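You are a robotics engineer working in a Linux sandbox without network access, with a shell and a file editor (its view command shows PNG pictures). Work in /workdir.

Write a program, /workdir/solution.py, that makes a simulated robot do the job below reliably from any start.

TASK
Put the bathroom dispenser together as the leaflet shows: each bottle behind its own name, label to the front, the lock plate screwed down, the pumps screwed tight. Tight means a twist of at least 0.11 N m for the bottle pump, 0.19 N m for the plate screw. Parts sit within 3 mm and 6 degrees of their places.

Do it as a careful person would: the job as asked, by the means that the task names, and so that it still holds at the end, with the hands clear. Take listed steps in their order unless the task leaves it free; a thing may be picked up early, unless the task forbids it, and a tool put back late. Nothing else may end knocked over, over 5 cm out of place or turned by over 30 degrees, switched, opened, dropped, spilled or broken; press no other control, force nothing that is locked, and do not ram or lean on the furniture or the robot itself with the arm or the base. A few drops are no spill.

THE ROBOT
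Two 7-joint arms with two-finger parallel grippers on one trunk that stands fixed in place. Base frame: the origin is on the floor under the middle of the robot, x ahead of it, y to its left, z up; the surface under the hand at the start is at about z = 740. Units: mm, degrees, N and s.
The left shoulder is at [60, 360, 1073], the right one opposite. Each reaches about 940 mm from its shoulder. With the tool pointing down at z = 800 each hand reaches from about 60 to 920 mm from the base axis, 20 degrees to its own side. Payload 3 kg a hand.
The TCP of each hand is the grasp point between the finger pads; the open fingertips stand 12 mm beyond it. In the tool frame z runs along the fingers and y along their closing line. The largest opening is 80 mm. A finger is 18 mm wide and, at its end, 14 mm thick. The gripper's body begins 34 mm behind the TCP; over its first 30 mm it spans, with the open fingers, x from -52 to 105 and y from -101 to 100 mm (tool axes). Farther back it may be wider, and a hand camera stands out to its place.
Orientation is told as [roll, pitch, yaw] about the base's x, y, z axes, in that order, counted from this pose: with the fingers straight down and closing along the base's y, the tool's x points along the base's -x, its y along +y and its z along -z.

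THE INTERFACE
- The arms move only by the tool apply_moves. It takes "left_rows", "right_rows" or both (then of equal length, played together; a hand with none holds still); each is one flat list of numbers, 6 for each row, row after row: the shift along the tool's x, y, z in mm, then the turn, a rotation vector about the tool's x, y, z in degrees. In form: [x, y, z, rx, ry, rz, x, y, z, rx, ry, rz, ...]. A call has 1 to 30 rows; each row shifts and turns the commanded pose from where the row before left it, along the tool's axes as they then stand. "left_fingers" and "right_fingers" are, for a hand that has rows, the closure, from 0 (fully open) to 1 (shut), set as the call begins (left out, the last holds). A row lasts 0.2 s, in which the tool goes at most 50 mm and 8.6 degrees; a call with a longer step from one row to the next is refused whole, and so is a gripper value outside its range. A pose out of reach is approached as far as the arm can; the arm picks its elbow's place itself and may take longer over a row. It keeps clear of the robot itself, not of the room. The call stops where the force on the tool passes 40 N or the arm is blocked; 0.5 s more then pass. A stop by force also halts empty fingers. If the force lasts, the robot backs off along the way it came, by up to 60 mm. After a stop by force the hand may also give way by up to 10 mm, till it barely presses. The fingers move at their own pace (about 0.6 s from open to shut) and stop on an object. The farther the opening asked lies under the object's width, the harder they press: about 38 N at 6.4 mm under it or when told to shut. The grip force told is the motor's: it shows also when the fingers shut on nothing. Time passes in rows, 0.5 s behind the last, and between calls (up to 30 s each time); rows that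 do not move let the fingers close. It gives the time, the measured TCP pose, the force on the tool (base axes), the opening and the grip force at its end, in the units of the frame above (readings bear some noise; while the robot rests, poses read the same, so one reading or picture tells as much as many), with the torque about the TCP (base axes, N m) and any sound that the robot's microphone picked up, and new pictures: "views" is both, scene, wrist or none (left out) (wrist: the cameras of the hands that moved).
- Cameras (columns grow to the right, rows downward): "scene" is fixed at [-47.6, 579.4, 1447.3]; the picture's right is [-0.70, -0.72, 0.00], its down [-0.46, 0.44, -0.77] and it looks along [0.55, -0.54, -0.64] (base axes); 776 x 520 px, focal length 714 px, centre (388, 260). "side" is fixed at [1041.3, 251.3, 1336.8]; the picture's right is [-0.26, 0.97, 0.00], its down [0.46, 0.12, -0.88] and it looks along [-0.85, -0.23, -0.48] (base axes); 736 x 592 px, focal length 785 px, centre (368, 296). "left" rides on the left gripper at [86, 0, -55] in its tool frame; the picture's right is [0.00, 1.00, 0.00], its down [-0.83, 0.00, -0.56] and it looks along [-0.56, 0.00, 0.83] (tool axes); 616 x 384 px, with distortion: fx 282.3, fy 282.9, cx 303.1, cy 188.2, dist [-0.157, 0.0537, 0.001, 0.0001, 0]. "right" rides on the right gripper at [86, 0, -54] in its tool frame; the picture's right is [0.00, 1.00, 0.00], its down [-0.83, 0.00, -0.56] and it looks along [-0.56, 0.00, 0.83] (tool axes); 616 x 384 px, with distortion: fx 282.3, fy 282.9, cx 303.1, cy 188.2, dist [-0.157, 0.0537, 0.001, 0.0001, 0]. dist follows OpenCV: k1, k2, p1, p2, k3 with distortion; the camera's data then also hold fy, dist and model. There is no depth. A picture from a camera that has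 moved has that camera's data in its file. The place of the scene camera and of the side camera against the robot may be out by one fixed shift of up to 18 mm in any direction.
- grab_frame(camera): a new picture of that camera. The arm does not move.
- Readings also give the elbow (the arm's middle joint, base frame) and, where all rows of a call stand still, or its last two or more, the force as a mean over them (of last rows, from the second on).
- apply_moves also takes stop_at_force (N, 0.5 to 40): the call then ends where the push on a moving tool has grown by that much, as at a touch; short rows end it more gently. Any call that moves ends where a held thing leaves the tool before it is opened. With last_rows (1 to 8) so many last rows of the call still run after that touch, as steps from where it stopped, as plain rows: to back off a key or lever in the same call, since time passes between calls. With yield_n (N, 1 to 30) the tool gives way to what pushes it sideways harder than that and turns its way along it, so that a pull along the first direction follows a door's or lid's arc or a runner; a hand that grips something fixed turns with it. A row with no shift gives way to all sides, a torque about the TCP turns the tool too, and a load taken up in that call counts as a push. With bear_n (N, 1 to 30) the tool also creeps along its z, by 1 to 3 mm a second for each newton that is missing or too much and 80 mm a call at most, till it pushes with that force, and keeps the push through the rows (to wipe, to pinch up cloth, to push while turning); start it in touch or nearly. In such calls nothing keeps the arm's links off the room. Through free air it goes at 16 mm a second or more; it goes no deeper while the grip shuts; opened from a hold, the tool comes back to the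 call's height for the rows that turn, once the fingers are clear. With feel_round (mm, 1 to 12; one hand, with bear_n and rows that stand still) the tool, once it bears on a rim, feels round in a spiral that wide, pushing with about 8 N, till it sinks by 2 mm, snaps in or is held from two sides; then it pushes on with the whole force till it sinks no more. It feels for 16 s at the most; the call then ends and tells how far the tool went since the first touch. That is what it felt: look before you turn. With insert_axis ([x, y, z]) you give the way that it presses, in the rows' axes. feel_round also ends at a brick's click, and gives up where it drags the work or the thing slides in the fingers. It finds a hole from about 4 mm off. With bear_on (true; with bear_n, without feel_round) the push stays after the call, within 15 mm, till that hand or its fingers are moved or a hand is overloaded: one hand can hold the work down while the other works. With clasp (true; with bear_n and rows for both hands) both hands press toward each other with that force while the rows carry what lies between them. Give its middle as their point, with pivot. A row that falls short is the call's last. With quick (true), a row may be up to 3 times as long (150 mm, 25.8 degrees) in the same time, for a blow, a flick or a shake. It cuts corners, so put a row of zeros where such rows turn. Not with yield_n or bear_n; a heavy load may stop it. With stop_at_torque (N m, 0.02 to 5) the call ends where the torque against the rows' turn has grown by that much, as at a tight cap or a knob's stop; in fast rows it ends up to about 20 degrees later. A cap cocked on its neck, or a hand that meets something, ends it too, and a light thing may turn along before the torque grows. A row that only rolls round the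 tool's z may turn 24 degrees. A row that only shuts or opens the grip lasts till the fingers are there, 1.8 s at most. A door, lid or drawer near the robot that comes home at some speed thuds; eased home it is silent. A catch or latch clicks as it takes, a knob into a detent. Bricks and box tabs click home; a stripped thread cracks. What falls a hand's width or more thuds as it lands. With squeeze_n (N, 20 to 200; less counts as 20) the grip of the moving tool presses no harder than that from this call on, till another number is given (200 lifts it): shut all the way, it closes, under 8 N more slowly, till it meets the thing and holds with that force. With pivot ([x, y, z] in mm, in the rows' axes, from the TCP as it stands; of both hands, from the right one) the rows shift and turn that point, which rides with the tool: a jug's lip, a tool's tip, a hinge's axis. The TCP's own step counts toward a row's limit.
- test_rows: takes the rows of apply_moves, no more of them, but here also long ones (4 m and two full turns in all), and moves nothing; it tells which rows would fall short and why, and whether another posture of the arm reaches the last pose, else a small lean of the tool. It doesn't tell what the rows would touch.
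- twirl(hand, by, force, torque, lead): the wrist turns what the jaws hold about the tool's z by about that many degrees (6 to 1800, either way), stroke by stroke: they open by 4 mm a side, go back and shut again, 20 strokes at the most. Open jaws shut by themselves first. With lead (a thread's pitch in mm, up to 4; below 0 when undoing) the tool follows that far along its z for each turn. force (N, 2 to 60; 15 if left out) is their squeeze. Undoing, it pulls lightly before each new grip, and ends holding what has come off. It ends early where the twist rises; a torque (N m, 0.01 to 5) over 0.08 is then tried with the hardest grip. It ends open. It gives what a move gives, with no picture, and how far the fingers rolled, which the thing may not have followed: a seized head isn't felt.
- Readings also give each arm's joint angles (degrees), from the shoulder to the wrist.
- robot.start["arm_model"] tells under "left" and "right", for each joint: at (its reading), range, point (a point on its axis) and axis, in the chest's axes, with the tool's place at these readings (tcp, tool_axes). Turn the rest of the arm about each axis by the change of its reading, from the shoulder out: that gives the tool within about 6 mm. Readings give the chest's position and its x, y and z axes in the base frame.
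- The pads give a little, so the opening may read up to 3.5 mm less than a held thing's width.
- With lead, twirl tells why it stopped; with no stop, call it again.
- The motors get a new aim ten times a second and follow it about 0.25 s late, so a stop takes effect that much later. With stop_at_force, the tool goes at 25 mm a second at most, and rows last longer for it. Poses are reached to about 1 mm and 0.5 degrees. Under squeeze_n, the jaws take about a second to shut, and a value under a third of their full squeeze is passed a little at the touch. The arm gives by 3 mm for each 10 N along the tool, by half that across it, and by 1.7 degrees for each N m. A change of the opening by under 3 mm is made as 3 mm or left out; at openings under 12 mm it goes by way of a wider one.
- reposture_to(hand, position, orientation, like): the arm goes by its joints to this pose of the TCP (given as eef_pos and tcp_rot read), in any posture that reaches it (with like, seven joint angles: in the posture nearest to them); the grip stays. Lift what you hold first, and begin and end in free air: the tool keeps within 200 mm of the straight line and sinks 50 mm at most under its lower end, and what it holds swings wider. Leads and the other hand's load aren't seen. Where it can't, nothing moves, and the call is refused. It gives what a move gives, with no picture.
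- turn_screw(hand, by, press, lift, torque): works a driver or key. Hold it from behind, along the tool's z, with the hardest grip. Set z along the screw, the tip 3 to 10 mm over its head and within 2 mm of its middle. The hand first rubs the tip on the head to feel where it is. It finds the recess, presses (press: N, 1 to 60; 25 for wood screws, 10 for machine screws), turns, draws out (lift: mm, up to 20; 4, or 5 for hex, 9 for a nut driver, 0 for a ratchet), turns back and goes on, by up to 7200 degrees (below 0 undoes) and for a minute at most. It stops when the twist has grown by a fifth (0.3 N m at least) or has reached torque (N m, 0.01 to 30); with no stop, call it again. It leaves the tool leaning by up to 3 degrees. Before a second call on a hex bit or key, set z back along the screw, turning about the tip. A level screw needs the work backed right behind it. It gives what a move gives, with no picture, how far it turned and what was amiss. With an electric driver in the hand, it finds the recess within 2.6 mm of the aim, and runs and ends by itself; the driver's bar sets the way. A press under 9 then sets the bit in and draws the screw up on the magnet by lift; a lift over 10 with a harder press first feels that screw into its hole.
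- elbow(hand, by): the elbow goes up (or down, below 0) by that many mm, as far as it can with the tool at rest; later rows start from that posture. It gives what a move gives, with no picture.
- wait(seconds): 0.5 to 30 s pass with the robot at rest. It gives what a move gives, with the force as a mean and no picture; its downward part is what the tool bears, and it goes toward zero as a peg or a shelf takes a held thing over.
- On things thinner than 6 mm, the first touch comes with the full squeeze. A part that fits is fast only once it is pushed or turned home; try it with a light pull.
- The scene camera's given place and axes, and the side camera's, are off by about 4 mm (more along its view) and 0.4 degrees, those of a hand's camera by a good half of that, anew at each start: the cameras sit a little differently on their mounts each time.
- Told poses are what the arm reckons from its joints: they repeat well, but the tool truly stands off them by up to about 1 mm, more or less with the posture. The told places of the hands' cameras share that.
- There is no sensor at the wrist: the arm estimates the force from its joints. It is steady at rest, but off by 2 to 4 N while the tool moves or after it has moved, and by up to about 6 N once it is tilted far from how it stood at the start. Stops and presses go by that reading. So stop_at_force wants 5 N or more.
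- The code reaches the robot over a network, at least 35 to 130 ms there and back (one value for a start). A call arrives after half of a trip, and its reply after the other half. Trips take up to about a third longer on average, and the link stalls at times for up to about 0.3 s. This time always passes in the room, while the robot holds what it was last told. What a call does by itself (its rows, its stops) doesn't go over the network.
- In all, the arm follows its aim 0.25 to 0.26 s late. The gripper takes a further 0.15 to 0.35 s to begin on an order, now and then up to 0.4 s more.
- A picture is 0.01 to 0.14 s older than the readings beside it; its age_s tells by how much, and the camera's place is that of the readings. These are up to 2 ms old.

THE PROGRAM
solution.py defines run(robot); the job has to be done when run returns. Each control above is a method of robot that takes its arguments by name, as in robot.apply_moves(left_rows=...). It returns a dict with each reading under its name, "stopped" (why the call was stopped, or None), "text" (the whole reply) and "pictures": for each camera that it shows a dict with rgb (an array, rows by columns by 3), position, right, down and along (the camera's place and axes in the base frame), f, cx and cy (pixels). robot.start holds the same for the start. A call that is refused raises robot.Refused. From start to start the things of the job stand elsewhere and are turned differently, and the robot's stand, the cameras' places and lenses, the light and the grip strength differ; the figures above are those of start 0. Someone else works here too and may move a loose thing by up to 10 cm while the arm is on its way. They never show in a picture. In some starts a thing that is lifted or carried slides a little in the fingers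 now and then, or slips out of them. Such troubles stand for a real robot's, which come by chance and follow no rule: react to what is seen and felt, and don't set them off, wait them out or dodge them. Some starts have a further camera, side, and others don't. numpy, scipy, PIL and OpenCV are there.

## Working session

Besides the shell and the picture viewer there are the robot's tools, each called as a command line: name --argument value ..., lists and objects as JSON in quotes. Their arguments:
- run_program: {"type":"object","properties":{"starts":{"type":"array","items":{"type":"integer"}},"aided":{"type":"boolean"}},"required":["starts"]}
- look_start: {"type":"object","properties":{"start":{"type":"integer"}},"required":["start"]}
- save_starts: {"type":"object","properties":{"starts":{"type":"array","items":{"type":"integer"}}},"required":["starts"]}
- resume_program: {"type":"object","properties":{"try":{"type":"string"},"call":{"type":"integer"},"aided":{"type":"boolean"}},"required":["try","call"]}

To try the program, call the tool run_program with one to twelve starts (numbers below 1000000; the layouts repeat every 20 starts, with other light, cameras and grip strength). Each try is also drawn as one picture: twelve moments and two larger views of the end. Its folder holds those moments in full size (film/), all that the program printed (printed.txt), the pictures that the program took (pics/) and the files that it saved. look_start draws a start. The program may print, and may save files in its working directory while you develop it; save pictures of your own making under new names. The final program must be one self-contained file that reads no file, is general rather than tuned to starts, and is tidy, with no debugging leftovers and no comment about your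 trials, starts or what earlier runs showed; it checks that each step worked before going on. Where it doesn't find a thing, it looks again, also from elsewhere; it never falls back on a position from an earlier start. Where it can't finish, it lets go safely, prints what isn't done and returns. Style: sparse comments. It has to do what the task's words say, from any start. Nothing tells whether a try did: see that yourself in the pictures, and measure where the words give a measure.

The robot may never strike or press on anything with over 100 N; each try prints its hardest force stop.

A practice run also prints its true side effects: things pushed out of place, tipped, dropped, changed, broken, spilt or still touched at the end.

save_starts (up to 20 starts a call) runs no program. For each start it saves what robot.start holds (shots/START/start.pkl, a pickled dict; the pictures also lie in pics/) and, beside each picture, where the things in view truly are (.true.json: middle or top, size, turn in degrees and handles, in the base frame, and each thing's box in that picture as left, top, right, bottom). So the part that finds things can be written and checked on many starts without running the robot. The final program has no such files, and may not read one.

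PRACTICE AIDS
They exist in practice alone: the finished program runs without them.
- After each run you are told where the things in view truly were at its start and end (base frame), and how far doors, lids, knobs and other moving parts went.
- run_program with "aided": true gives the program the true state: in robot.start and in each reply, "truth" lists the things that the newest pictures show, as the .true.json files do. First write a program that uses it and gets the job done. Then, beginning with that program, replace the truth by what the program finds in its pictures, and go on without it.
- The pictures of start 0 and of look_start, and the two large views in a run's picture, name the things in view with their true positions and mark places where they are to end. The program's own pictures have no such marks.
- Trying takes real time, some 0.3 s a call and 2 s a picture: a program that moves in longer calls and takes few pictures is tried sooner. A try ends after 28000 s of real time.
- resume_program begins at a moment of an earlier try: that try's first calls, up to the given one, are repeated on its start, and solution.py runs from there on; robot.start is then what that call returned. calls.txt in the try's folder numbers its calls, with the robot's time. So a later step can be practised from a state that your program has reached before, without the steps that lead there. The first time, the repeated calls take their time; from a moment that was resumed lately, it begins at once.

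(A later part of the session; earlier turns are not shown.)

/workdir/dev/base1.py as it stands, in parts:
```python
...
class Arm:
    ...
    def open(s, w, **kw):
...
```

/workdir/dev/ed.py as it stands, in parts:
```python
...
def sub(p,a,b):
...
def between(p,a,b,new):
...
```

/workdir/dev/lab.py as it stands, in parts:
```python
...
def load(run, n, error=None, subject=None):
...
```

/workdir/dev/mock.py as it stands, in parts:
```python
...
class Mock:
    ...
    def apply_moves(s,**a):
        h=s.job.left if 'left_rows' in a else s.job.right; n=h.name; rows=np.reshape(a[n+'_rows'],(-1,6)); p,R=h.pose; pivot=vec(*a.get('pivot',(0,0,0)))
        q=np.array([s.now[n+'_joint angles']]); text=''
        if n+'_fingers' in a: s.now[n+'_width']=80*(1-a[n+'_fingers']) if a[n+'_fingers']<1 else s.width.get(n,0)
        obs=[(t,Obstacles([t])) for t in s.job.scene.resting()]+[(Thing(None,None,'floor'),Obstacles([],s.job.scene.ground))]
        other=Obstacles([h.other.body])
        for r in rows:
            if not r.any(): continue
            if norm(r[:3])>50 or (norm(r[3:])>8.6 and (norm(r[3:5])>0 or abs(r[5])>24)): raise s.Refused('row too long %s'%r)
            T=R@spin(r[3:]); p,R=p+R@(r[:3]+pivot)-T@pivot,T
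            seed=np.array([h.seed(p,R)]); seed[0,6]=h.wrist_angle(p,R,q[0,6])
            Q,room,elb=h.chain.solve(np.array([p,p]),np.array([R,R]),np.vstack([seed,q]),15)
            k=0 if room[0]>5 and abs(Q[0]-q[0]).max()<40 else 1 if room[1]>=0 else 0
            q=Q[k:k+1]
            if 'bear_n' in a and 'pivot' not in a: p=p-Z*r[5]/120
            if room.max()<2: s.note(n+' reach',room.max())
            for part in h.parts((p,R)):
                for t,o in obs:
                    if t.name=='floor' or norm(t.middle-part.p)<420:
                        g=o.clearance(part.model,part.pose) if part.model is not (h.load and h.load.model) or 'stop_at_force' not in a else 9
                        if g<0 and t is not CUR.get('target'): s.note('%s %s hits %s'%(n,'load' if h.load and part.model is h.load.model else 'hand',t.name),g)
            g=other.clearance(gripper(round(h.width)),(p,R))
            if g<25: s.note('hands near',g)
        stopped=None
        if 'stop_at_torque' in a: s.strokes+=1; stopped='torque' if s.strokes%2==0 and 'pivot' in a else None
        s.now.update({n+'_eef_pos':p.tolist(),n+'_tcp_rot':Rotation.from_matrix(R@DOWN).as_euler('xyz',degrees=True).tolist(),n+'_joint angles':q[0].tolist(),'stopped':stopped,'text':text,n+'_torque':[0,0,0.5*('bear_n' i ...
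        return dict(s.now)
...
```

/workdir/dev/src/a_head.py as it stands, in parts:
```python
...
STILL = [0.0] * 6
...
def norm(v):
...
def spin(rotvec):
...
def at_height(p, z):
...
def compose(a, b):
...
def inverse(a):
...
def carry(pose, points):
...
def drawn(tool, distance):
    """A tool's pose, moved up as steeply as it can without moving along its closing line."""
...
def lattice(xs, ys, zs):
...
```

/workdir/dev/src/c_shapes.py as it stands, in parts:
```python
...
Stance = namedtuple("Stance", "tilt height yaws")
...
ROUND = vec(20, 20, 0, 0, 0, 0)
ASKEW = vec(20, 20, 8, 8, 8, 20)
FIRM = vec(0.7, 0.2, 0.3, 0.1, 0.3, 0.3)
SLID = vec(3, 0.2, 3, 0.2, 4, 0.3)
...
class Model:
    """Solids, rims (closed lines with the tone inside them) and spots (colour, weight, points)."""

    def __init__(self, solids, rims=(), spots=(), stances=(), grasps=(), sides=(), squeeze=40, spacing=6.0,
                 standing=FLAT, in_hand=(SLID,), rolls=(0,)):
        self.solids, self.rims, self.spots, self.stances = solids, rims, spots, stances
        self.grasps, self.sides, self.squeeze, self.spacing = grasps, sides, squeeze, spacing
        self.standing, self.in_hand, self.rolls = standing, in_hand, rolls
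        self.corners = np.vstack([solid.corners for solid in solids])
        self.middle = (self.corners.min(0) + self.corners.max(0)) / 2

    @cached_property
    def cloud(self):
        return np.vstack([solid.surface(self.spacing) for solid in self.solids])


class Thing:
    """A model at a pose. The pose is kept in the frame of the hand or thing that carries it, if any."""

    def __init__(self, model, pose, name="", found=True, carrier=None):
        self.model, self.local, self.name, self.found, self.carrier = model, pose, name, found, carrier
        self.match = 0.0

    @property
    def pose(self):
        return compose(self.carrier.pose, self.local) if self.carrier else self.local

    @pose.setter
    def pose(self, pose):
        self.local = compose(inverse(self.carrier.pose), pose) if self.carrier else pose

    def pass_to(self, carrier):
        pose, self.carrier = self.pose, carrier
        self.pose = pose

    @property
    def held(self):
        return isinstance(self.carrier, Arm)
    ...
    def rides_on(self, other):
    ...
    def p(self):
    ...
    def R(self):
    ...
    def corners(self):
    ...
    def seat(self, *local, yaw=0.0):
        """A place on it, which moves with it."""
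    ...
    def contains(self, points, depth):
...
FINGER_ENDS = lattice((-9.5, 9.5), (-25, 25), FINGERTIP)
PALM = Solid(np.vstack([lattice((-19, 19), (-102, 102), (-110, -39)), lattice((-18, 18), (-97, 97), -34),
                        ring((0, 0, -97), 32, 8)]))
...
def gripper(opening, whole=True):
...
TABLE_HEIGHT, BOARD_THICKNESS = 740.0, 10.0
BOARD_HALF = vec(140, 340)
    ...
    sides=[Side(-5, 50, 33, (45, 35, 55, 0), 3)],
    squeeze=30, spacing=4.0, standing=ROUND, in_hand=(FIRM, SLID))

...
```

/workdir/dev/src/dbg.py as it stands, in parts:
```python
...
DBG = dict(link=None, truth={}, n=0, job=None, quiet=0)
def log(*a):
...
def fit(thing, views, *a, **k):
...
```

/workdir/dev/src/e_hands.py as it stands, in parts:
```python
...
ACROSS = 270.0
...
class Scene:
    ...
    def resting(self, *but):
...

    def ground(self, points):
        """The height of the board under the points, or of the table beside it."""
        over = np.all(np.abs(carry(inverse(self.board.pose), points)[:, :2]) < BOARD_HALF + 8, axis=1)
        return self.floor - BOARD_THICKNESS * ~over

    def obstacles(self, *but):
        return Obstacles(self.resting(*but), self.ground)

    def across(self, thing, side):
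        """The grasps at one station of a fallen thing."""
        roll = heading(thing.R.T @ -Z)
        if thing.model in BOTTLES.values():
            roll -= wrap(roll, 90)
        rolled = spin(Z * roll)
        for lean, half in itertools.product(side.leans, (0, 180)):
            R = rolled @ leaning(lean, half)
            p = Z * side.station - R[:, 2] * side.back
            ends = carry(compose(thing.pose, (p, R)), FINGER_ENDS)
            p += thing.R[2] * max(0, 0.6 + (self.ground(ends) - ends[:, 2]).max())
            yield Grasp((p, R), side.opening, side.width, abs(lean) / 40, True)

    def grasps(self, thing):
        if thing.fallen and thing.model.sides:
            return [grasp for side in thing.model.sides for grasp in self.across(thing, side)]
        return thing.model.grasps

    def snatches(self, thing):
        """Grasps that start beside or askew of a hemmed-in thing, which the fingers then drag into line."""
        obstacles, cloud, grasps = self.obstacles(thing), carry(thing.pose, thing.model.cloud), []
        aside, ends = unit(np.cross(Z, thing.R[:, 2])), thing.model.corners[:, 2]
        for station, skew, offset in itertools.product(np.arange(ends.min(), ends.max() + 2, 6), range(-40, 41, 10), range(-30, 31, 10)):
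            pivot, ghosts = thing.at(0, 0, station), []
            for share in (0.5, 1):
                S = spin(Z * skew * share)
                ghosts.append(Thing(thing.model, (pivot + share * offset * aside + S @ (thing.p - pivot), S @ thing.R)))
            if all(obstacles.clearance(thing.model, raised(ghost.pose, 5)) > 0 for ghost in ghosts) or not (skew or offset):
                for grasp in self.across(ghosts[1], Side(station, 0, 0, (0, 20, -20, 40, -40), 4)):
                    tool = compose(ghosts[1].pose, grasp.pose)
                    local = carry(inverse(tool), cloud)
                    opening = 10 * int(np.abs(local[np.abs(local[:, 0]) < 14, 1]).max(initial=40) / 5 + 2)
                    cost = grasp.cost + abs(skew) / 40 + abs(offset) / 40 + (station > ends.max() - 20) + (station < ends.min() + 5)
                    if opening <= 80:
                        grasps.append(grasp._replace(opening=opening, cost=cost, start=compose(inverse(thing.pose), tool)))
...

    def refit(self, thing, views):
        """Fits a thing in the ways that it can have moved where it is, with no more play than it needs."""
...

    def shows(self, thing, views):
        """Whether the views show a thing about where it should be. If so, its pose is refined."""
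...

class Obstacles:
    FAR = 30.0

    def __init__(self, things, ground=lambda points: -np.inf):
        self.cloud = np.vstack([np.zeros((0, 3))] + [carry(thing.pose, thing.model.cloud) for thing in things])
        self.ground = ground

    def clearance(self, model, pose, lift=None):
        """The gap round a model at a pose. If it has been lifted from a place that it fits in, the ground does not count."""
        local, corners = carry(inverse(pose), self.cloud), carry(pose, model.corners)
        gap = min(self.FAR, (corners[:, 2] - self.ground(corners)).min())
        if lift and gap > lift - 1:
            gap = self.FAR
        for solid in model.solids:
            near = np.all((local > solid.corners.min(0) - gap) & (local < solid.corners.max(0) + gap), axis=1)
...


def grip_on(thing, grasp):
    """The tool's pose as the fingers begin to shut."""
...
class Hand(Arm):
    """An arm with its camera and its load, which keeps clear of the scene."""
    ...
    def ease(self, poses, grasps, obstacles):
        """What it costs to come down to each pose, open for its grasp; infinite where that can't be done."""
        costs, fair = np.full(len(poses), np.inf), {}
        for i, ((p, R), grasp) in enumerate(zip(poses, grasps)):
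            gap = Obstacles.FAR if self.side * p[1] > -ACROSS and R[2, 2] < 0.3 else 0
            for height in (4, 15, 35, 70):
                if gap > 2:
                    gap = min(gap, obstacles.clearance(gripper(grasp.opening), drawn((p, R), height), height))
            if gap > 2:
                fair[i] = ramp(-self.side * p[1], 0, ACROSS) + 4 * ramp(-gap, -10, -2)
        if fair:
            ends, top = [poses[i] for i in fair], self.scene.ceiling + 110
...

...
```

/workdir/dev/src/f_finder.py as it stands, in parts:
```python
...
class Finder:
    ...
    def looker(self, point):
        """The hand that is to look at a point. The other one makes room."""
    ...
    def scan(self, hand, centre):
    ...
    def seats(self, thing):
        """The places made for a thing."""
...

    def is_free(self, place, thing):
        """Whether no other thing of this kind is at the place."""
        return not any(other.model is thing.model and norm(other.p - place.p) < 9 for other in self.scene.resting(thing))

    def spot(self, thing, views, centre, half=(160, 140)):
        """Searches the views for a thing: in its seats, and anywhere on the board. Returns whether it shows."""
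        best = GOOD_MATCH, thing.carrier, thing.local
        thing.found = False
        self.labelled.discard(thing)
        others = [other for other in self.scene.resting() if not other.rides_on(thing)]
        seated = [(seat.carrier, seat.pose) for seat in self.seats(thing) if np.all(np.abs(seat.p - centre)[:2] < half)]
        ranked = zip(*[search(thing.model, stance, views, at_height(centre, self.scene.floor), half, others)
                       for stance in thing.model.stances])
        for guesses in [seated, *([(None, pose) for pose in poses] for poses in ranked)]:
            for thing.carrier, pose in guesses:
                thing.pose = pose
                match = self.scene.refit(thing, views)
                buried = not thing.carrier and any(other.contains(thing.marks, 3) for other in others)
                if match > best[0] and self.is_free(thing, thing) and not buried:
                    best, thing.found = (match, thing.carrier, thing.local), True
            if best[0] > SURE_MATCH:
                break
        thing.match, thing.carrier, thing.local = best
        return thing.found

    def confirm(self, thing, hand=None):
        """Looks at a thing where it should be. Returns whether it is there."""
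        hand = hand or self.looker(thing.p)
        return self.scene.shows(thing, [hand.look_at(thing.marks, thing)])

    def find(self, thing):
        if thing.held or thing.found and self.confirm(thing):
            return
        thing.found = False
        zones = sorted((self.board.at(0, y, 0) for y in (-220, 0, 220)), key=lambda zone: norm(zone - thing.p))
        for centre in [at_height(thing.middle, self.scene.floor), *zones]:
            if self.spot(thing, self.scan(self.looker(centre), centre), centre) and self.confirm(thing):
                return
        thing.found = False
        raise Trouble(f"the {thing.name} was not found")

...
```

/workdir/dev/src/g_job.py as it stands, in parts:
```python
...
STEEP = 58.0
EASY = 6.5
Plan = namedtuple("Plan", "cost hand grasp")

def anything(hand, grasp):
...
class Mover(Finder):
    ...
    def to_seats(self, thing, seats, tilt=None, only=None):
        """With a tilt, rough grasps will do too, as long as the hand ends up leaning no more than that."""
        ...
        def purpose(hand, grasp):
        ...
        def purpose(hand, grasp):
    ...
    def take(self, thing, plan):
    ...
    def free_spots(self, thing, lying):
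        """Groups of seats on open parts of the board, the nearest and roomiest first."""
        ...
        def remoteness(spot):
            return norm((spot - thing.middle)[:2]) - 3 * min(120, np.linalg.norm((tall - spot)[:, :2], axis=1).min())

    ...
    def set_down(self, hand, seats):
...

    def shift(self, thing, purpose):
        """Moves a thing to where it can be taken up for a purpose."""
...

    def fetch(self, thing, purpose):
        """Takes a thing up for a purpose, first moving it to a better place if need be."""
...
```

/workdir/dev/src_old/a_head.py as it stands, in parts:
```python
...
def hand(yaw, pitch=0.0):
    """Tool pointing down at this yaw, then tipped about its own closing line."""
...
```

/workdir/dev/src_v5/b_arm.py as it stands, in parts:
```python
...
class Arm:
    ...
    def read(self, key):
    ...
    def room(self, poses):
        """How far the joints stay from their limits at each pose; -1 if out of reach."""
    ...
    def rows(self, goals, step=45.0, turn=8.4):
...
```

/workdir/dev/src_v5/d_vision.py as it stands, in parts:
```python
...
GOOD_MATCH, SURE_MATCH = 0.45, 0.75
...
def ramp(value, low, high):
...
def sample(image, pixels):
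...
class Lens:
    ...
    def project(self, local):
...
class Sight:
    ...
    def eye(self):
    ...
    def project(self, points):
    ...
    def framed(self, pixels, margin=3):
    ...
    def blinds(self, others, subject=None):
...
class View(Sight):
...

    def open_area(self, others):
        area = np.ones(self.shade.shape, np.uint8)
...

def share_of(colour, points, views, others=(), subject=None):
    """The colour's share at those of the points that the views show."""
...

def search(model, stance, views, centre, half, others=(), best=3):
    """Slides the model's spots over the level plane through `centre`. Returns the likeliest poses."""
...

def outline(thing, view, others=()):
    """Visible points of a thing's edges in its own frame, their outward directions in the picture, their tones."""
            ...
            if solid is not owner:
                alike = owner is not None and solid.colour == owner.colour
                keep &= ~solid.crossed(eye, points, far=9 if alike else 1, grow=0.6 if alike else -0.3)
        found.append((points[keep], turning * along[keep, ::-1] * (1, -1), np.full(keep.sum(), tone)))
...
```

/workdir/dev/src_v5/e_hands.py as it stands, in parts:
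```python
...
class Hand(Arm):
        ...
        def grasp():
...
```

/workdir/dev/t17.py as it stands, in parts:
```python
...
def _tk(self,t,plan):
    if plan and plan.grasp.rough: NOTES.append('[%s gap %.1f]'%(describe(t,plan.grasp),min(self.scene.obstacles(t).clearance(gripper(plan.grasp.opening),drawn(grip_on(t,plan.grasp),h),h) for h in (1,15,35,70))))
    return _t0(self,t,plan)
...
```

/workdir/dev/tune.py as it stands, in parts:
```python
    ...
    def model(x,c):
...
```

```bash
cd /workdir; python3 - <<'EOF'
exec(open('/workdir/dev/ed.py').read())
sub('e_hands.py',"max(initial=40)","max(initial=0)")
sub('g_job.py',"return norm((spot - thing.middle)[:2]) - 3 * min(120, np.linalg.norm((tall - spot)[:, :2], axis=1).min())","return norm((spot - thing.middle)[:2]) - 8 * min(120, np.linalg.norm((tall - spot)[:, :2], axis=1).min())")
EOF
(timeout 570 python3 dev/t17.py 0 4 7 8 10 > /tmp/o1 2>&1 & timeout 570 python3 dev/t17.py 11 12 13 18 19 > /tmp/o2 2>&1; wait); cat /tmp/o1 /tmp/o2 | cut -c1-420
```

```text
L0 (428, 50) 67s pump:l0.6 [yaw -15 z-67 lean-20 open70 skew40 off11 gap 4.6] pump:l4.5 [yaw 135 z-3 lean55 open50 gap 6.1] pump:r4.4 pump:l0.0 [yaw 3 z18 lean-0 open70 skew30 off0 gap 4.8] pump:r5.3 [yaw 135 z-3 lean55 open50 gap 6.1] pump:r4.8 pump:l0.0
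     
L4 (378, 0) 56s pump:r0.0 pump:l0.8 [yaw -169 z25 lean20 open60 skew0 off10 gap 12.4] pump:l3.8 [yaw 90 z-3 lean35 open50 gap 30.0] pump:l2.1 pump:l0.0
     set_pump: left reach -1
L7 (428, -100) 36s pump:r0.0 pump:r2.6 [yaw -31 z33 lean40 open60 skew0 off10 gap 5.3] pump:r5.1 [yaw 135 z-3 lean45 open50 gap 4.7] pump:r3.4 pump:r0.0
     
L8 (478, -50) 46s pump:r0.0 pump:r0.7 [yaw -66 z-111 lean-40 open40 skew10 off10 gap 6.1] pump:r7.2 [yaw 90 z-3 lean35 open50 gap 30.0] pump:l0.9 pump:l0.0
     
L10 (428, -50) 42s pump:r0.0 pump:l1.1 [yaw 6 z-90 lean-0 open40 skew10 off10 gap 2.0] pump:r4.8 [yaw 135 z-3 lean45 open50 gap 4.7] pump:r3.7 pump:l0.0
     
L11 (478, -100) 44s pump:r0.0 pump:r0.9 [yaw -40 z25 lean20 open70 skew40 off31 gap 10.5] pump:r3.7 [yaw 135 z-3 lean55 open50 gap 6.1] pump:r3.6 pump:r0.0
     
L12 (428, -100) 36s pump:r0.0 pump:r2.6 [yaw -5 z-90 lean-0 open40 skew10 off10 gap 2.3] pump:r4.5 [yaw 135 z-3 lean45 open50 gap 4.7] pump:r3.4 pump:r0.0
     
L13 (478, -100) 34s pump:r0.0 pump:r0.9 [yaw 5 z-66 lean-0 open50 skew10 off10 gap 5.8] pump:r2.8 [yaw 135 z-3 lean55 open50 gap 6.1] pump:r3.6 pump:r0.0
     
L18 (528, -150) 56s pump:r0.0 pump:r0.1 [yaw 18 z-97 lean-20 open20 skew0 off0 gap 10.0] pump:r1.4 [yaw 90 z-3 lean35 open50 gap 30.0] pump:l1.2 pump:r0.0
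     
L19 (528, -150) 51s pump:r0.0 pump:r0.1 [yaw -46 z31 lean20 open50 skew40 off31 gap 11.4] pump:r3.5 [yaw 135 z-3 lean55 open50 gap 6.1] pump:r3.4 pump:r0.0
     
```

```bash
cd /workdir; cat > /tmp/p4.py <<'EOF'
exec(open('/workdir/dev/ed.py').read())
A,C,H,F,G='a_head.py','c_shapes.py','e_hands.py','f_finder.py','g_job.py'
between(H,"class Obstacles:","        for solid in model.solids:",'''class Obstacles:
    FAR = 30.0

    def __init__(self, things):
        self.cloud = np.vstack([np.zeros((0, 3))] + [carry(thing.pose, thing.model.cloud) for thing in things])

    def clearance(self, model, pose):
        """The gap round a model at a pose."""
        local, gap = carry(inverse(pose), self.cloud), self.FAR
        local = local[np.all((local > model.corners.min(0) - gap) & (local < model.corners.max(0) + gap), axis=1)]
''')
sub(H,"        return Obstacles(self.resting(*but), self.ground)","        return Obstacles(self.resting(*but))")
sub(H,'''    def ground(self, points):
        """The height of the board under the points, or of the table beside it."""
        over = np.all(np.abs(carry(inverse(self.board.pose), points)[:, :2]) < BOARD_HALF + 8, axis=1)
        return self.floor - BOARD_THICKNESS * ~over
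''','''    def over_ground(self, points):
        """How far the lowest point is above the board, or above the table beside it."""
        on_board = np.all(np.abs(carry(inverse(self.board.pose), points)[:, :2]) < BOARD_HALF + 8, axis=1)
        return (points[:, 2] - self.floor + BOARD_THICKNESS * ~on_board).min()
''')
sub(H,'''            ends = carry(compose(thing.pose, (p, R)), FINGER_ENDS)
            p += thing.R[2] * max(0, 0.6 + (self.ground(ends) - ends[:, 2]).max())
''','''            p += thing.R[2] * max(0, 0.6 - self.over_ground(carry(compose(thing.pose, (p, R)), FINGER_ENDS)))
''')
between(H,"        for i, ((p, R), grasp) in enumerate(zip(poses, grasps)):","        if fair:",'''        for i, ((p, R), grasp) in enumerate(zip(poses, grasps)):
            if self.side * p[1] > -ACROSS and R[2, 2] < 0.3:
                gap = self.scene.way_down(gripper(grasp.opening), (p, R), obstacles)
                if gap > 2:
                    fair[i] = ramp(-self.side * p[1], 0, ACROSS) + 4 * ramp(-gap, -10, -2)
''')
sub(H,'''    def across(self, thing, side):''','''    def way_down(self, model, tool, obstacles):
        """The least gap round a hand on its way down to a pose."""
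        gap = Obstacles.FAR * (self.over_ground(carry(tool, model.corners)) > 0)
        for height in (4, 15, 35, 70):
            if gap > 2:
                gap = min(gap, obstacles.clearance(model, drawn(tool, height)))
        return gap

    def across(self, thing, side):''')
sub(H,'''    def refit(self, thing, views):''','''    def centred(self, thing, grasp, obstacles):
        """A snatch, begun a little to one side where the hand has more room."""
        (p, R), model, itself = grip_on(thing, grasp), gripper(grasp.opening), Obstacles([thing])
        nudges = sorted(itertools.product((-4, -2, 0, 2, 4), repeat=3), key=norm)
        tool = max(((p + (x, y, 0), spin(Z * 1.2 * yaw) @ R) for x, y, yaw in nudges),
                   key=lambda tool: min(10, self.way_down(model, tool, obstacles), 3 * itself.clearance(model, tool)))
        return grasp._replace(start=compose(inverse(thing.pose), tool))

    def refit(self, thing, views):''')
between(G,"    def shift(self","    def fetch(self",'''    def rough_grasps(self, thing):
        """The most promising ways to get hold of a thing at all."""
        grasps = self.scene.grasps(thing) + (self.scene.snatches(thing) if thing.tipped else [])
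        obstacles, tools = self.scene.obstacles(thing), [grip_on(thing, grasp) for grasp in grasps]
        costs = np.min([hand.ease(tools, grasps, obstacles) for hand in self.hands], axis=0) + [grasp.cost for grasp in grasps]
        grasps = [grasps[i] for i in np.argsort(costs)[:50] if np.isfinite(costs[i])]
        return [self.scene.centred(thing, grasp, obstacles) if grasp.start else grasp for grasp in grasps]

    def shift(self, thing, purpose):
        """Moves a thing to where it can be taken up for a purpose."""
        grasps, options = self.rough_grasps(thing), []
        for stops in itertools.islice(self.free_spots(thing, thing.tipped), 14 if grasps else 0):
            for stop in stops:
                onward = self.plan(thing, purpose, stop.pose)
                if onward:
                    options.append((onward.cost + norm(stop.p - thing.p) / 300, stop))
        best = None
        for cost, stop in sorted(options, key=lambda option: option[0]):
            plan = (not best or cost < best[0] - 2) and self.plan(thing, self.to_seats(thing, [stop], STEEP), grasps=grasps)
            if plan and (not best or cost + plan.cost < best[0]):
                best = cost + plan.cost, plan, stop
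        if best:
            self.set_down(self.take(thing, best[1]), [best[2]])
            self.find(thing)

''')
sub(G,"EASY = 6.5\n","")
sub(C,'''    @property
    def middle(self):''','''    @property
    def tipped(self):
        """Whether it rests on its side, and is to be gripped across."""
        return bool(self.fallen and self.model.sides)

    @property
    def middle(self):''')
sub(H,"        if thing.fallen and thing.model.sides:\n            return [grasp","        if thing.tipped:\n            return [grasp")
EOF
python3 /tmp/p4.py; sed -i "s/+\[(Thing(None,None,'floor'),Obstacles(\[\],s.job.scene.ground))\]//" dev/mock.py; sed -i "s/min(self.scene.obstacles(t).clearance(gripper(plan.grasp.opening),drawn(grip_on(t,plan.grasp),h),h) for h in (1,15,35,70))/self.scene.way_down(gripper(plan.grasp.opening),grip_on(t,plan.grasp),self.scene.obstacles(t))/" dev/t17.py
(timeout 570 python3 dev/t17.py 0 4 7 8 10 > /tmp/o1 2>&1 & timeout 570 python3 dev/t17.py 11 12 13 18 19 > /tmp/o2 2>&1; wait); cat /tmp/o1 /tmp/o2 | grep -v '^ *$' | cut -c1-420
```

```text
L0 (428, 50) 100s pump:l0.6 [yaw -20 z-84 lean-0 open80 skew45 off25 gap 9.4] pump:l2.4 [yaw 90 z-3 lean35 open50 gap 30.0] pump:l1.0 pump:l0.0 [yaw 173 z-103 lean-20 open80 skew20 off32 gap 10.0] pump:l2.6 [yaw -90 z-3 lean35 open50 gap 20.7] pump:l0.9 pump:l0.0
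L4 (378, 0) 70s pump:r0.0 pump:l0.8 [yaw -157 z7 lean20 open70 skew12 off11 gap 10.4] pump:l2.0 [yaw 0 z-3 lean35 open50 gap 30.0] pump:l0.9 pump:l0.0
L7 (428, -100) 38s pump:r0.0 pump:r2.6 [yaw -36 z33 lean40 open60 skew5 off12 gap 11.0] pump:r2.8 [yaw 90 z-3 lean35 open50 gap 30.0] pump:l1.1 pump:r0.0
L8 (478, -50) 59s pump:r0.0 pump:r0.7 [yaw -66 z-102 lean-0 open60 skew10 off24 gap 10.2] pump:r1.5 [yaw -135 z-3 lean35 open50 gap 10.1] pump:l0.9 pump:l0.0
L10 (428, -50) 32s pump:r0.0 pump:l1.1 [yaw -176 z-84 lean-0 open50 skew8 off14 gap 7.1] pump:r2.7 [yaw -135 z-3 lean35 open50 gap 10.1] pump:l0.9 pump:l0.0
L11 (478, -100) 70s pump:r0.0 pump:r0.9 [yaw 5 z-6 lean-0 open50 skew5 off3 gap 6.3] pump:r2.2 [yaw -135 z-3 lean35 open50 gap 10.1] pump:l1.0 pump:r0.0
L12 (428, -100) 31s pump:r0.0 pump:r2.6 [yaw 3 z-90 lean-0 open70 skew18 off22 gap 6.5] pump:r3.1 [yaw 45 z-3 lean35 open50 gap 30.0] pump:l1.0 pump:r0.0
L13 (478, -100) 42s pump:r0.0 pump:r0.9 [yaw -175 z-72 lean-0 open20 skew10 off6 gap 6.5] pump:r2.2 [yaw 90 z-3 lean35 open50 gap 30.0] pump:l1.0 pump:r0.0
L18 (528, -150) 68s pump:r0.0 pump:r0.1 [yaw 20 z-91 lean-20 open20 skew2 off4 gap 10.5] pump:r1.2 [yaw -135 z-3 lean35 open50 gap 10.1] pump:l1.2 pump:r0.0
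L19 (528, -150) 64s pump:r0.0 pump:r0.1 [yaw -176 z6 lean-0 open80 skew10 off4 gap 7.2] pump:r1.8 [yaw -135 z-3 lean35 open50 gap 10.1] pump:l1.2 pump:r0.0
```

```bash
cd /workdir; cat > /tmp/p5.py <<'EOF'
exec(open('/workdir/dev/ed.py').read())
A,C,V,H,F,G='a_head.py','c_shapes.py','d_vision.py','e_hands.py','f_finder.py','g_job.py'
between(V,"    def open_area(self","def share_of(",'''    def open_area(self, others, colour, level):
        """Where the picture can show a colour at a height: not behind known things, nor in front of like ones."""
        area = np.ones(self.shade.shape, np.uint8)
        for thing in self.blinds(others):
            for solid in thing.model.solids:
                corners = carry(thing.pose, solid.corners)
                if not alike(solid.colour, colour):
                    if corners[:, 2].max() < level:
                        continue
                    corners[:, 2] = np.maximum(corners[:, 2], level)
                pixels = self.project(np.vstack([corners, (corners + corners[::-1]) / 2]))
                if solid is not PALM and self.framed(pixels, -150).any():
                    cv2.fillConvexPoly(area, cv2.convexHull(np.int32(pixels)), 0)
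        return np.float32(cv2.erode(area, np.ones((3, 3), np.uint8)))


def alike(colour, other):
    pair = {colour, other}
    return colour in (None, other) or pair <= {"light", "grey", "dark", "steel"} and pair != {"light", "dark"}


''')
sub(V,"alike = owner is not None and solid.colour == owner.colour","same = owner is not None and solid.colour == owner.colour")
sub(V,"far=9 if alike else 1, grow=0.6 if alike else -0.3","far=9 if same else 1, grow=0.6 if same else -0.3")
between(V,"def search(","def outline(",'''def search(model, stances, views, centre, half, others, fineness=50):
    """Slides the model's spots over the level plane through `centre`. Returns three (score, pose) for each stance."""
    colours, weights, points = zip(*[(colour, weight / len(points), point)
                                     for colour, weight, points in model.spots for point in points])
    radius = np.linalg.norm(points, axis=1).max()
    cell = float(np.clip(radius / fineness, 1.5, 5))
    pad = int(radius / cell) + 2
    nx, ny = (2 * int(h / cell) + 1 for h in half)
    grid = lattice(np.arange(nx + 2 * pad) - nx // 2 - pad, np.arange(ny + 2 * pad) - ny // 2 - pad, 0) * cell
    grid = grid.reshape(nx + 2 * pad, -1, 3) + centre

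    @lru_cache(None)
    def layer(colour, z):
        total, count = 0.03, 0.1
        for view in views:
            pixels = view.project(grid + Z * z)
            seen = sample(view.open_area(others, colour, centre[2] + z), pixels) * view.framed(pixels)
            total, count = total + seen * sample(view.maps[colour], pixels), count + seen
        return np.float32(total / count)

    found = []
    for tilt, height, yaws in stances:
        tilted = np.array(points) @ tilt.T
        layers = [np.float32(weight) * layer(colour, 3 * round((height + z) / 3)) for colour, weight, z in zip(colours, weights, tilted[:, 2])]
        scores = np.zeros((len(yaws), nx, ny), np.float32)
        for score, yaw in zip(scores, yaws):
            for values, (i, j) in zip(layers, np.int32(np.rint(pad + tilted @ spin(Z * yaw)[:2].T / cell)).tolist()):
                score += values[i:i + nx, j:j + ny]
        top = scores.max(0)
        found.append([])
        for _ in range(3):
            i, j = np.unravel_index(top.argmax(), top.shape)
            found[-1].append((top[i, j], (grid[i + pad, j + pad] + Z * height, spin(Z * yaws[scores[:, i, j].argmax()]) @ tilt)))
            cv2.circle(top, (int(j), int(i)), 4, -9, -1)
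    return found


''')
sub(C,'''    @cached_property
    def cloud(self):''','''    @cached_property
    def tumbles(self):
        """The stances in which it can come down on other things, or beside the board."""
        tilt, _, yaws = self.stances[-1]
        along = np.eye(3)[np.ptp(self.corners @ tilt.T, axis=0).argmax()]
        stances = []
        for pitch, roll in itertools.product((0, 9, -9, 19, -19, 30, -30, 42, -42, 56, -56, 75, -75), self.rolls):
            R = spin(np.cross(along, Z) * pitch) @ spin(along * roll) @ tilt
            lowest = -(self.corners @ R[2]).min() - BOARD_THICKNESS
            heights = np.arange(lowest, 165 - self.middle @ R[2], 10 + 4 * bool(pitch))
            stances += [Stance(R, height, range(yaws.start, yaws.stop, max(yaws.step, 5))) for height in heights]
        return stances

    @cached_property
    def cloud(self):''')
sub(C,"standing=ROUND, in_hand=(FIRM, SLID))","standing=ROUND, in_hand=(FIRM, SLID), rolls=(0, 115, 230))")
between(F,"    def is_free(self","    def confirm(",'''    def is_free(self, place, thing):
        """Whether no other thing of this kind is at the place."""
        return not any(other.model is thing.model and norm(other.p - place.p) < 9 for other in self.scene.resting(thing))

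    def can_rest(self, thing, others):
        """Whether a loose thing's pose is borne by something, and not inside anything."""
        above = self.scene.over_ground(thing.corners)
        borne = above < 4 or Obstacles(others).clearance(thing.model, thing.pose) < 5
        return borne and above > -14 and not any(other.contains(thing.marks, 3) for other in others)

    def spot(self, thing, views, centre, half=(160, 140), tumbled=False):
        """Searches the views for a thing: in its seats, on the board, perhaps askew. Returns whether it shows."""
        best = GOOD_MATCH, thing.carrier, thing.local
        thing.found = False
        self.labelled.discard(thing)
        others = [other for other in self.scene.resting() if not other.rides_on(thing)]
        look = partial(search, thing.model, views=views, centre=at_height(centre, self.scene.floor), half=half, others=others)

        def guesses():
            yield [(seat.carrier, seat.pose) for seat in self.seats(thing) if np.all(np.abs(seat.p - centre)[:2] < half)], False
            for rank in zip(*look(thing.model.stances)):
                yield [(None, pose) for _, pose in rank], False
            if tumbled:
                ranked = sorted(itertools.chain(*look(thing.model.tumbles, fineness=30)), key=lambda entry: -entry[0])
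                yield [(None, pose) for _, pose in ranked[:24]], True

        for poses, askew in guesses():
            for thing.carrier, pose in poses:
                thing.pose = pose
                if askew:
                    match = fit(thing, views, others, ASKEW, reaches=(10, 8, 6, 4, 3, 2, 2)) - 0.1
                else:
                    match = self.scene.refit(thing, views)
                if match > best[0] and self.is_free(thing, thing) and (thing.carrier or self.can_rest(thing, others)):
                    best, thing.found = (match, thing.carrier, thing.local), True
            if best[0] > SURE_MATCH:
                break
        thing.match, thing.carrier, thing.local = best
        return thing.found

''')
sub(F,"self.spot(thing, self.scan(self.looker(centre), centre), centre) and","self.spot(thing, self.scan(self.looker(centre), centre), centre, tumbled=thing is not self.holder) and")
EOF
python3 /tmp/p5.py
cat >> dev/src/dbg.py <<'EOF'

# fault injection: DROPS = [(name, nth pick, travel mm)]
DROPS = []
_picks = Counter()
_close_on = Hand.close_on
def _co(self, thing, grasp):
    _close_on(self, thing, grasp)
    kind = thing.name.split()[-1]; _picks[kind] += 1
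    DBG["drop" + self.name] = next((d for k, n, d in DROPS if k == kind and n == _picks[kind]), None)
Hand.close_on = _co
_play = Arm.play
def _pl(self, rows, opening=None, **options):
    left = DBG.get("drop" + self.name)
    if left is None or not self.load or options: return _play(self, rows, opening, **options)
    run = np.cumsum([norm(r[:3]) for r in rows])
    if run[-1] < left:
        DBG["drop" + self.name] = left - run[-1]; return _play(self, rows, opening, **options)
    k = int(np.searchsorted(run, left)); DBG["drop" + self.name] = None
    if k > 1: _play(self, rows[:k - 1], opening)
    log("INJECT drop", self.load.name, self.load.middle)
    _play(self, (rows[max(k - 1, 0):] + [STILL] * 4)[:4], min(80, self.width + 14))
    _play(self, [STILL] * 4); _play(self, [STILL], 0); self.aim, self.aim_known = self.pose, False
    return "the held thing left the tool (injected)"
Arm.play = _pl
EOF
ls runs/034_start46/state* runs/034_start42/state*; dev/res.sh 034_start42 161
```

```text
runs/034_start42/state000.pkl
runs/034_start42/state038.pkl
runs/034_start42/state072.pkl
runs/034_start42/state110.pkl
runs/034_start42/state123.pkl
runs/034_start42/state154.pkl
runs/034_start42/state161.pkl
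runs/034_start46/state000.pkl
runs/034_start46/state037.pkl
runs/034_start46/state052.pkl
runs/034_start46/state071.pkl
runs/034_start46/state086.pkl
runs/034_start46/state101.pkl
runs/034_start46/state116.pkl
2224 solution.py
```

```bash
cd /workdir; ls; ls dev dev/src; wc -l dev/src/*.py; cat dev/mk.sh dev/res.sh dev/e14.py
```

```text
__pycache__
dev
pics
runs
shots
solution.py
start0
viz
dev:
base0.py
base1.py
e1.py
e10.py
e11.py
e12.py
e13.py
e14.py
e15.py
e16.py
e17.py
e18.py
e19.py
e2.py
e20.py
e3.py
e4.py
e5.py
e6.py
e7.py
e8.py
e9.py
ed.py
k1.py
kin.py
lab.py
mk.sh
mock.py
mont.py
pumps.pkl
res.sh
show.py
src
src_old
src_v2
src_v3
src_v4
src_v5
t1.py
t10.py
t11.py
t12.py
t13.py
t14.py
t15.py
t16.py
t17.py
t18.py
t19.py
t2.py
t20.py
t3.py
t4.py
t5.py
t6.py
t7.py
t8.py
t9.py
tune.py
vt.py

dev/src:
a_head.py
b_arm.py
c_shapes.py
d_vision.py
dbg.py
e_hands.py
f_finder.py
g_job.py
   107 dev/src/a_head.py
   192 dev/src/b_arm.py
   328 dev/src/c_shapes.py
   286 dev/src/d_vision.py
   128 dev/src/dbg.py
   376 dev/src/e_hands.py
   219 dev/src/f_finder.py
   579 dev/src/g_job.py
  2215 total
#!/bin/bash
# builds solution.py: sources, then the given extra files
cd /workdir; cat dev/src/[a-z]_*.py "$@" > solution.py; python3 -m py_compile solution.py && wc -l solution.py
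#!/bin/bash
# res.sh RUN CALL [extra.py]: builds solution.py to resume from a checkpoint
cd /workdir; echo "STATE = '$(base64 -w0 runs/$1/state$(printf %03d $2).pkl)'" > /tmp/state.py; dev/mk.sh dev/src/dbg.py /tmp/state.py ${3:-dev/e14.py}
def run(robot):
    job = make_job(robot)
    try:
        job.assemble()
    except Exception:
        log(traceback.format_exc()); _print(traceback.format_exc()[-200:])
    left = [name for name, _ in job.pending()]
    if left: print("Not done:", left[0], len(left))
```

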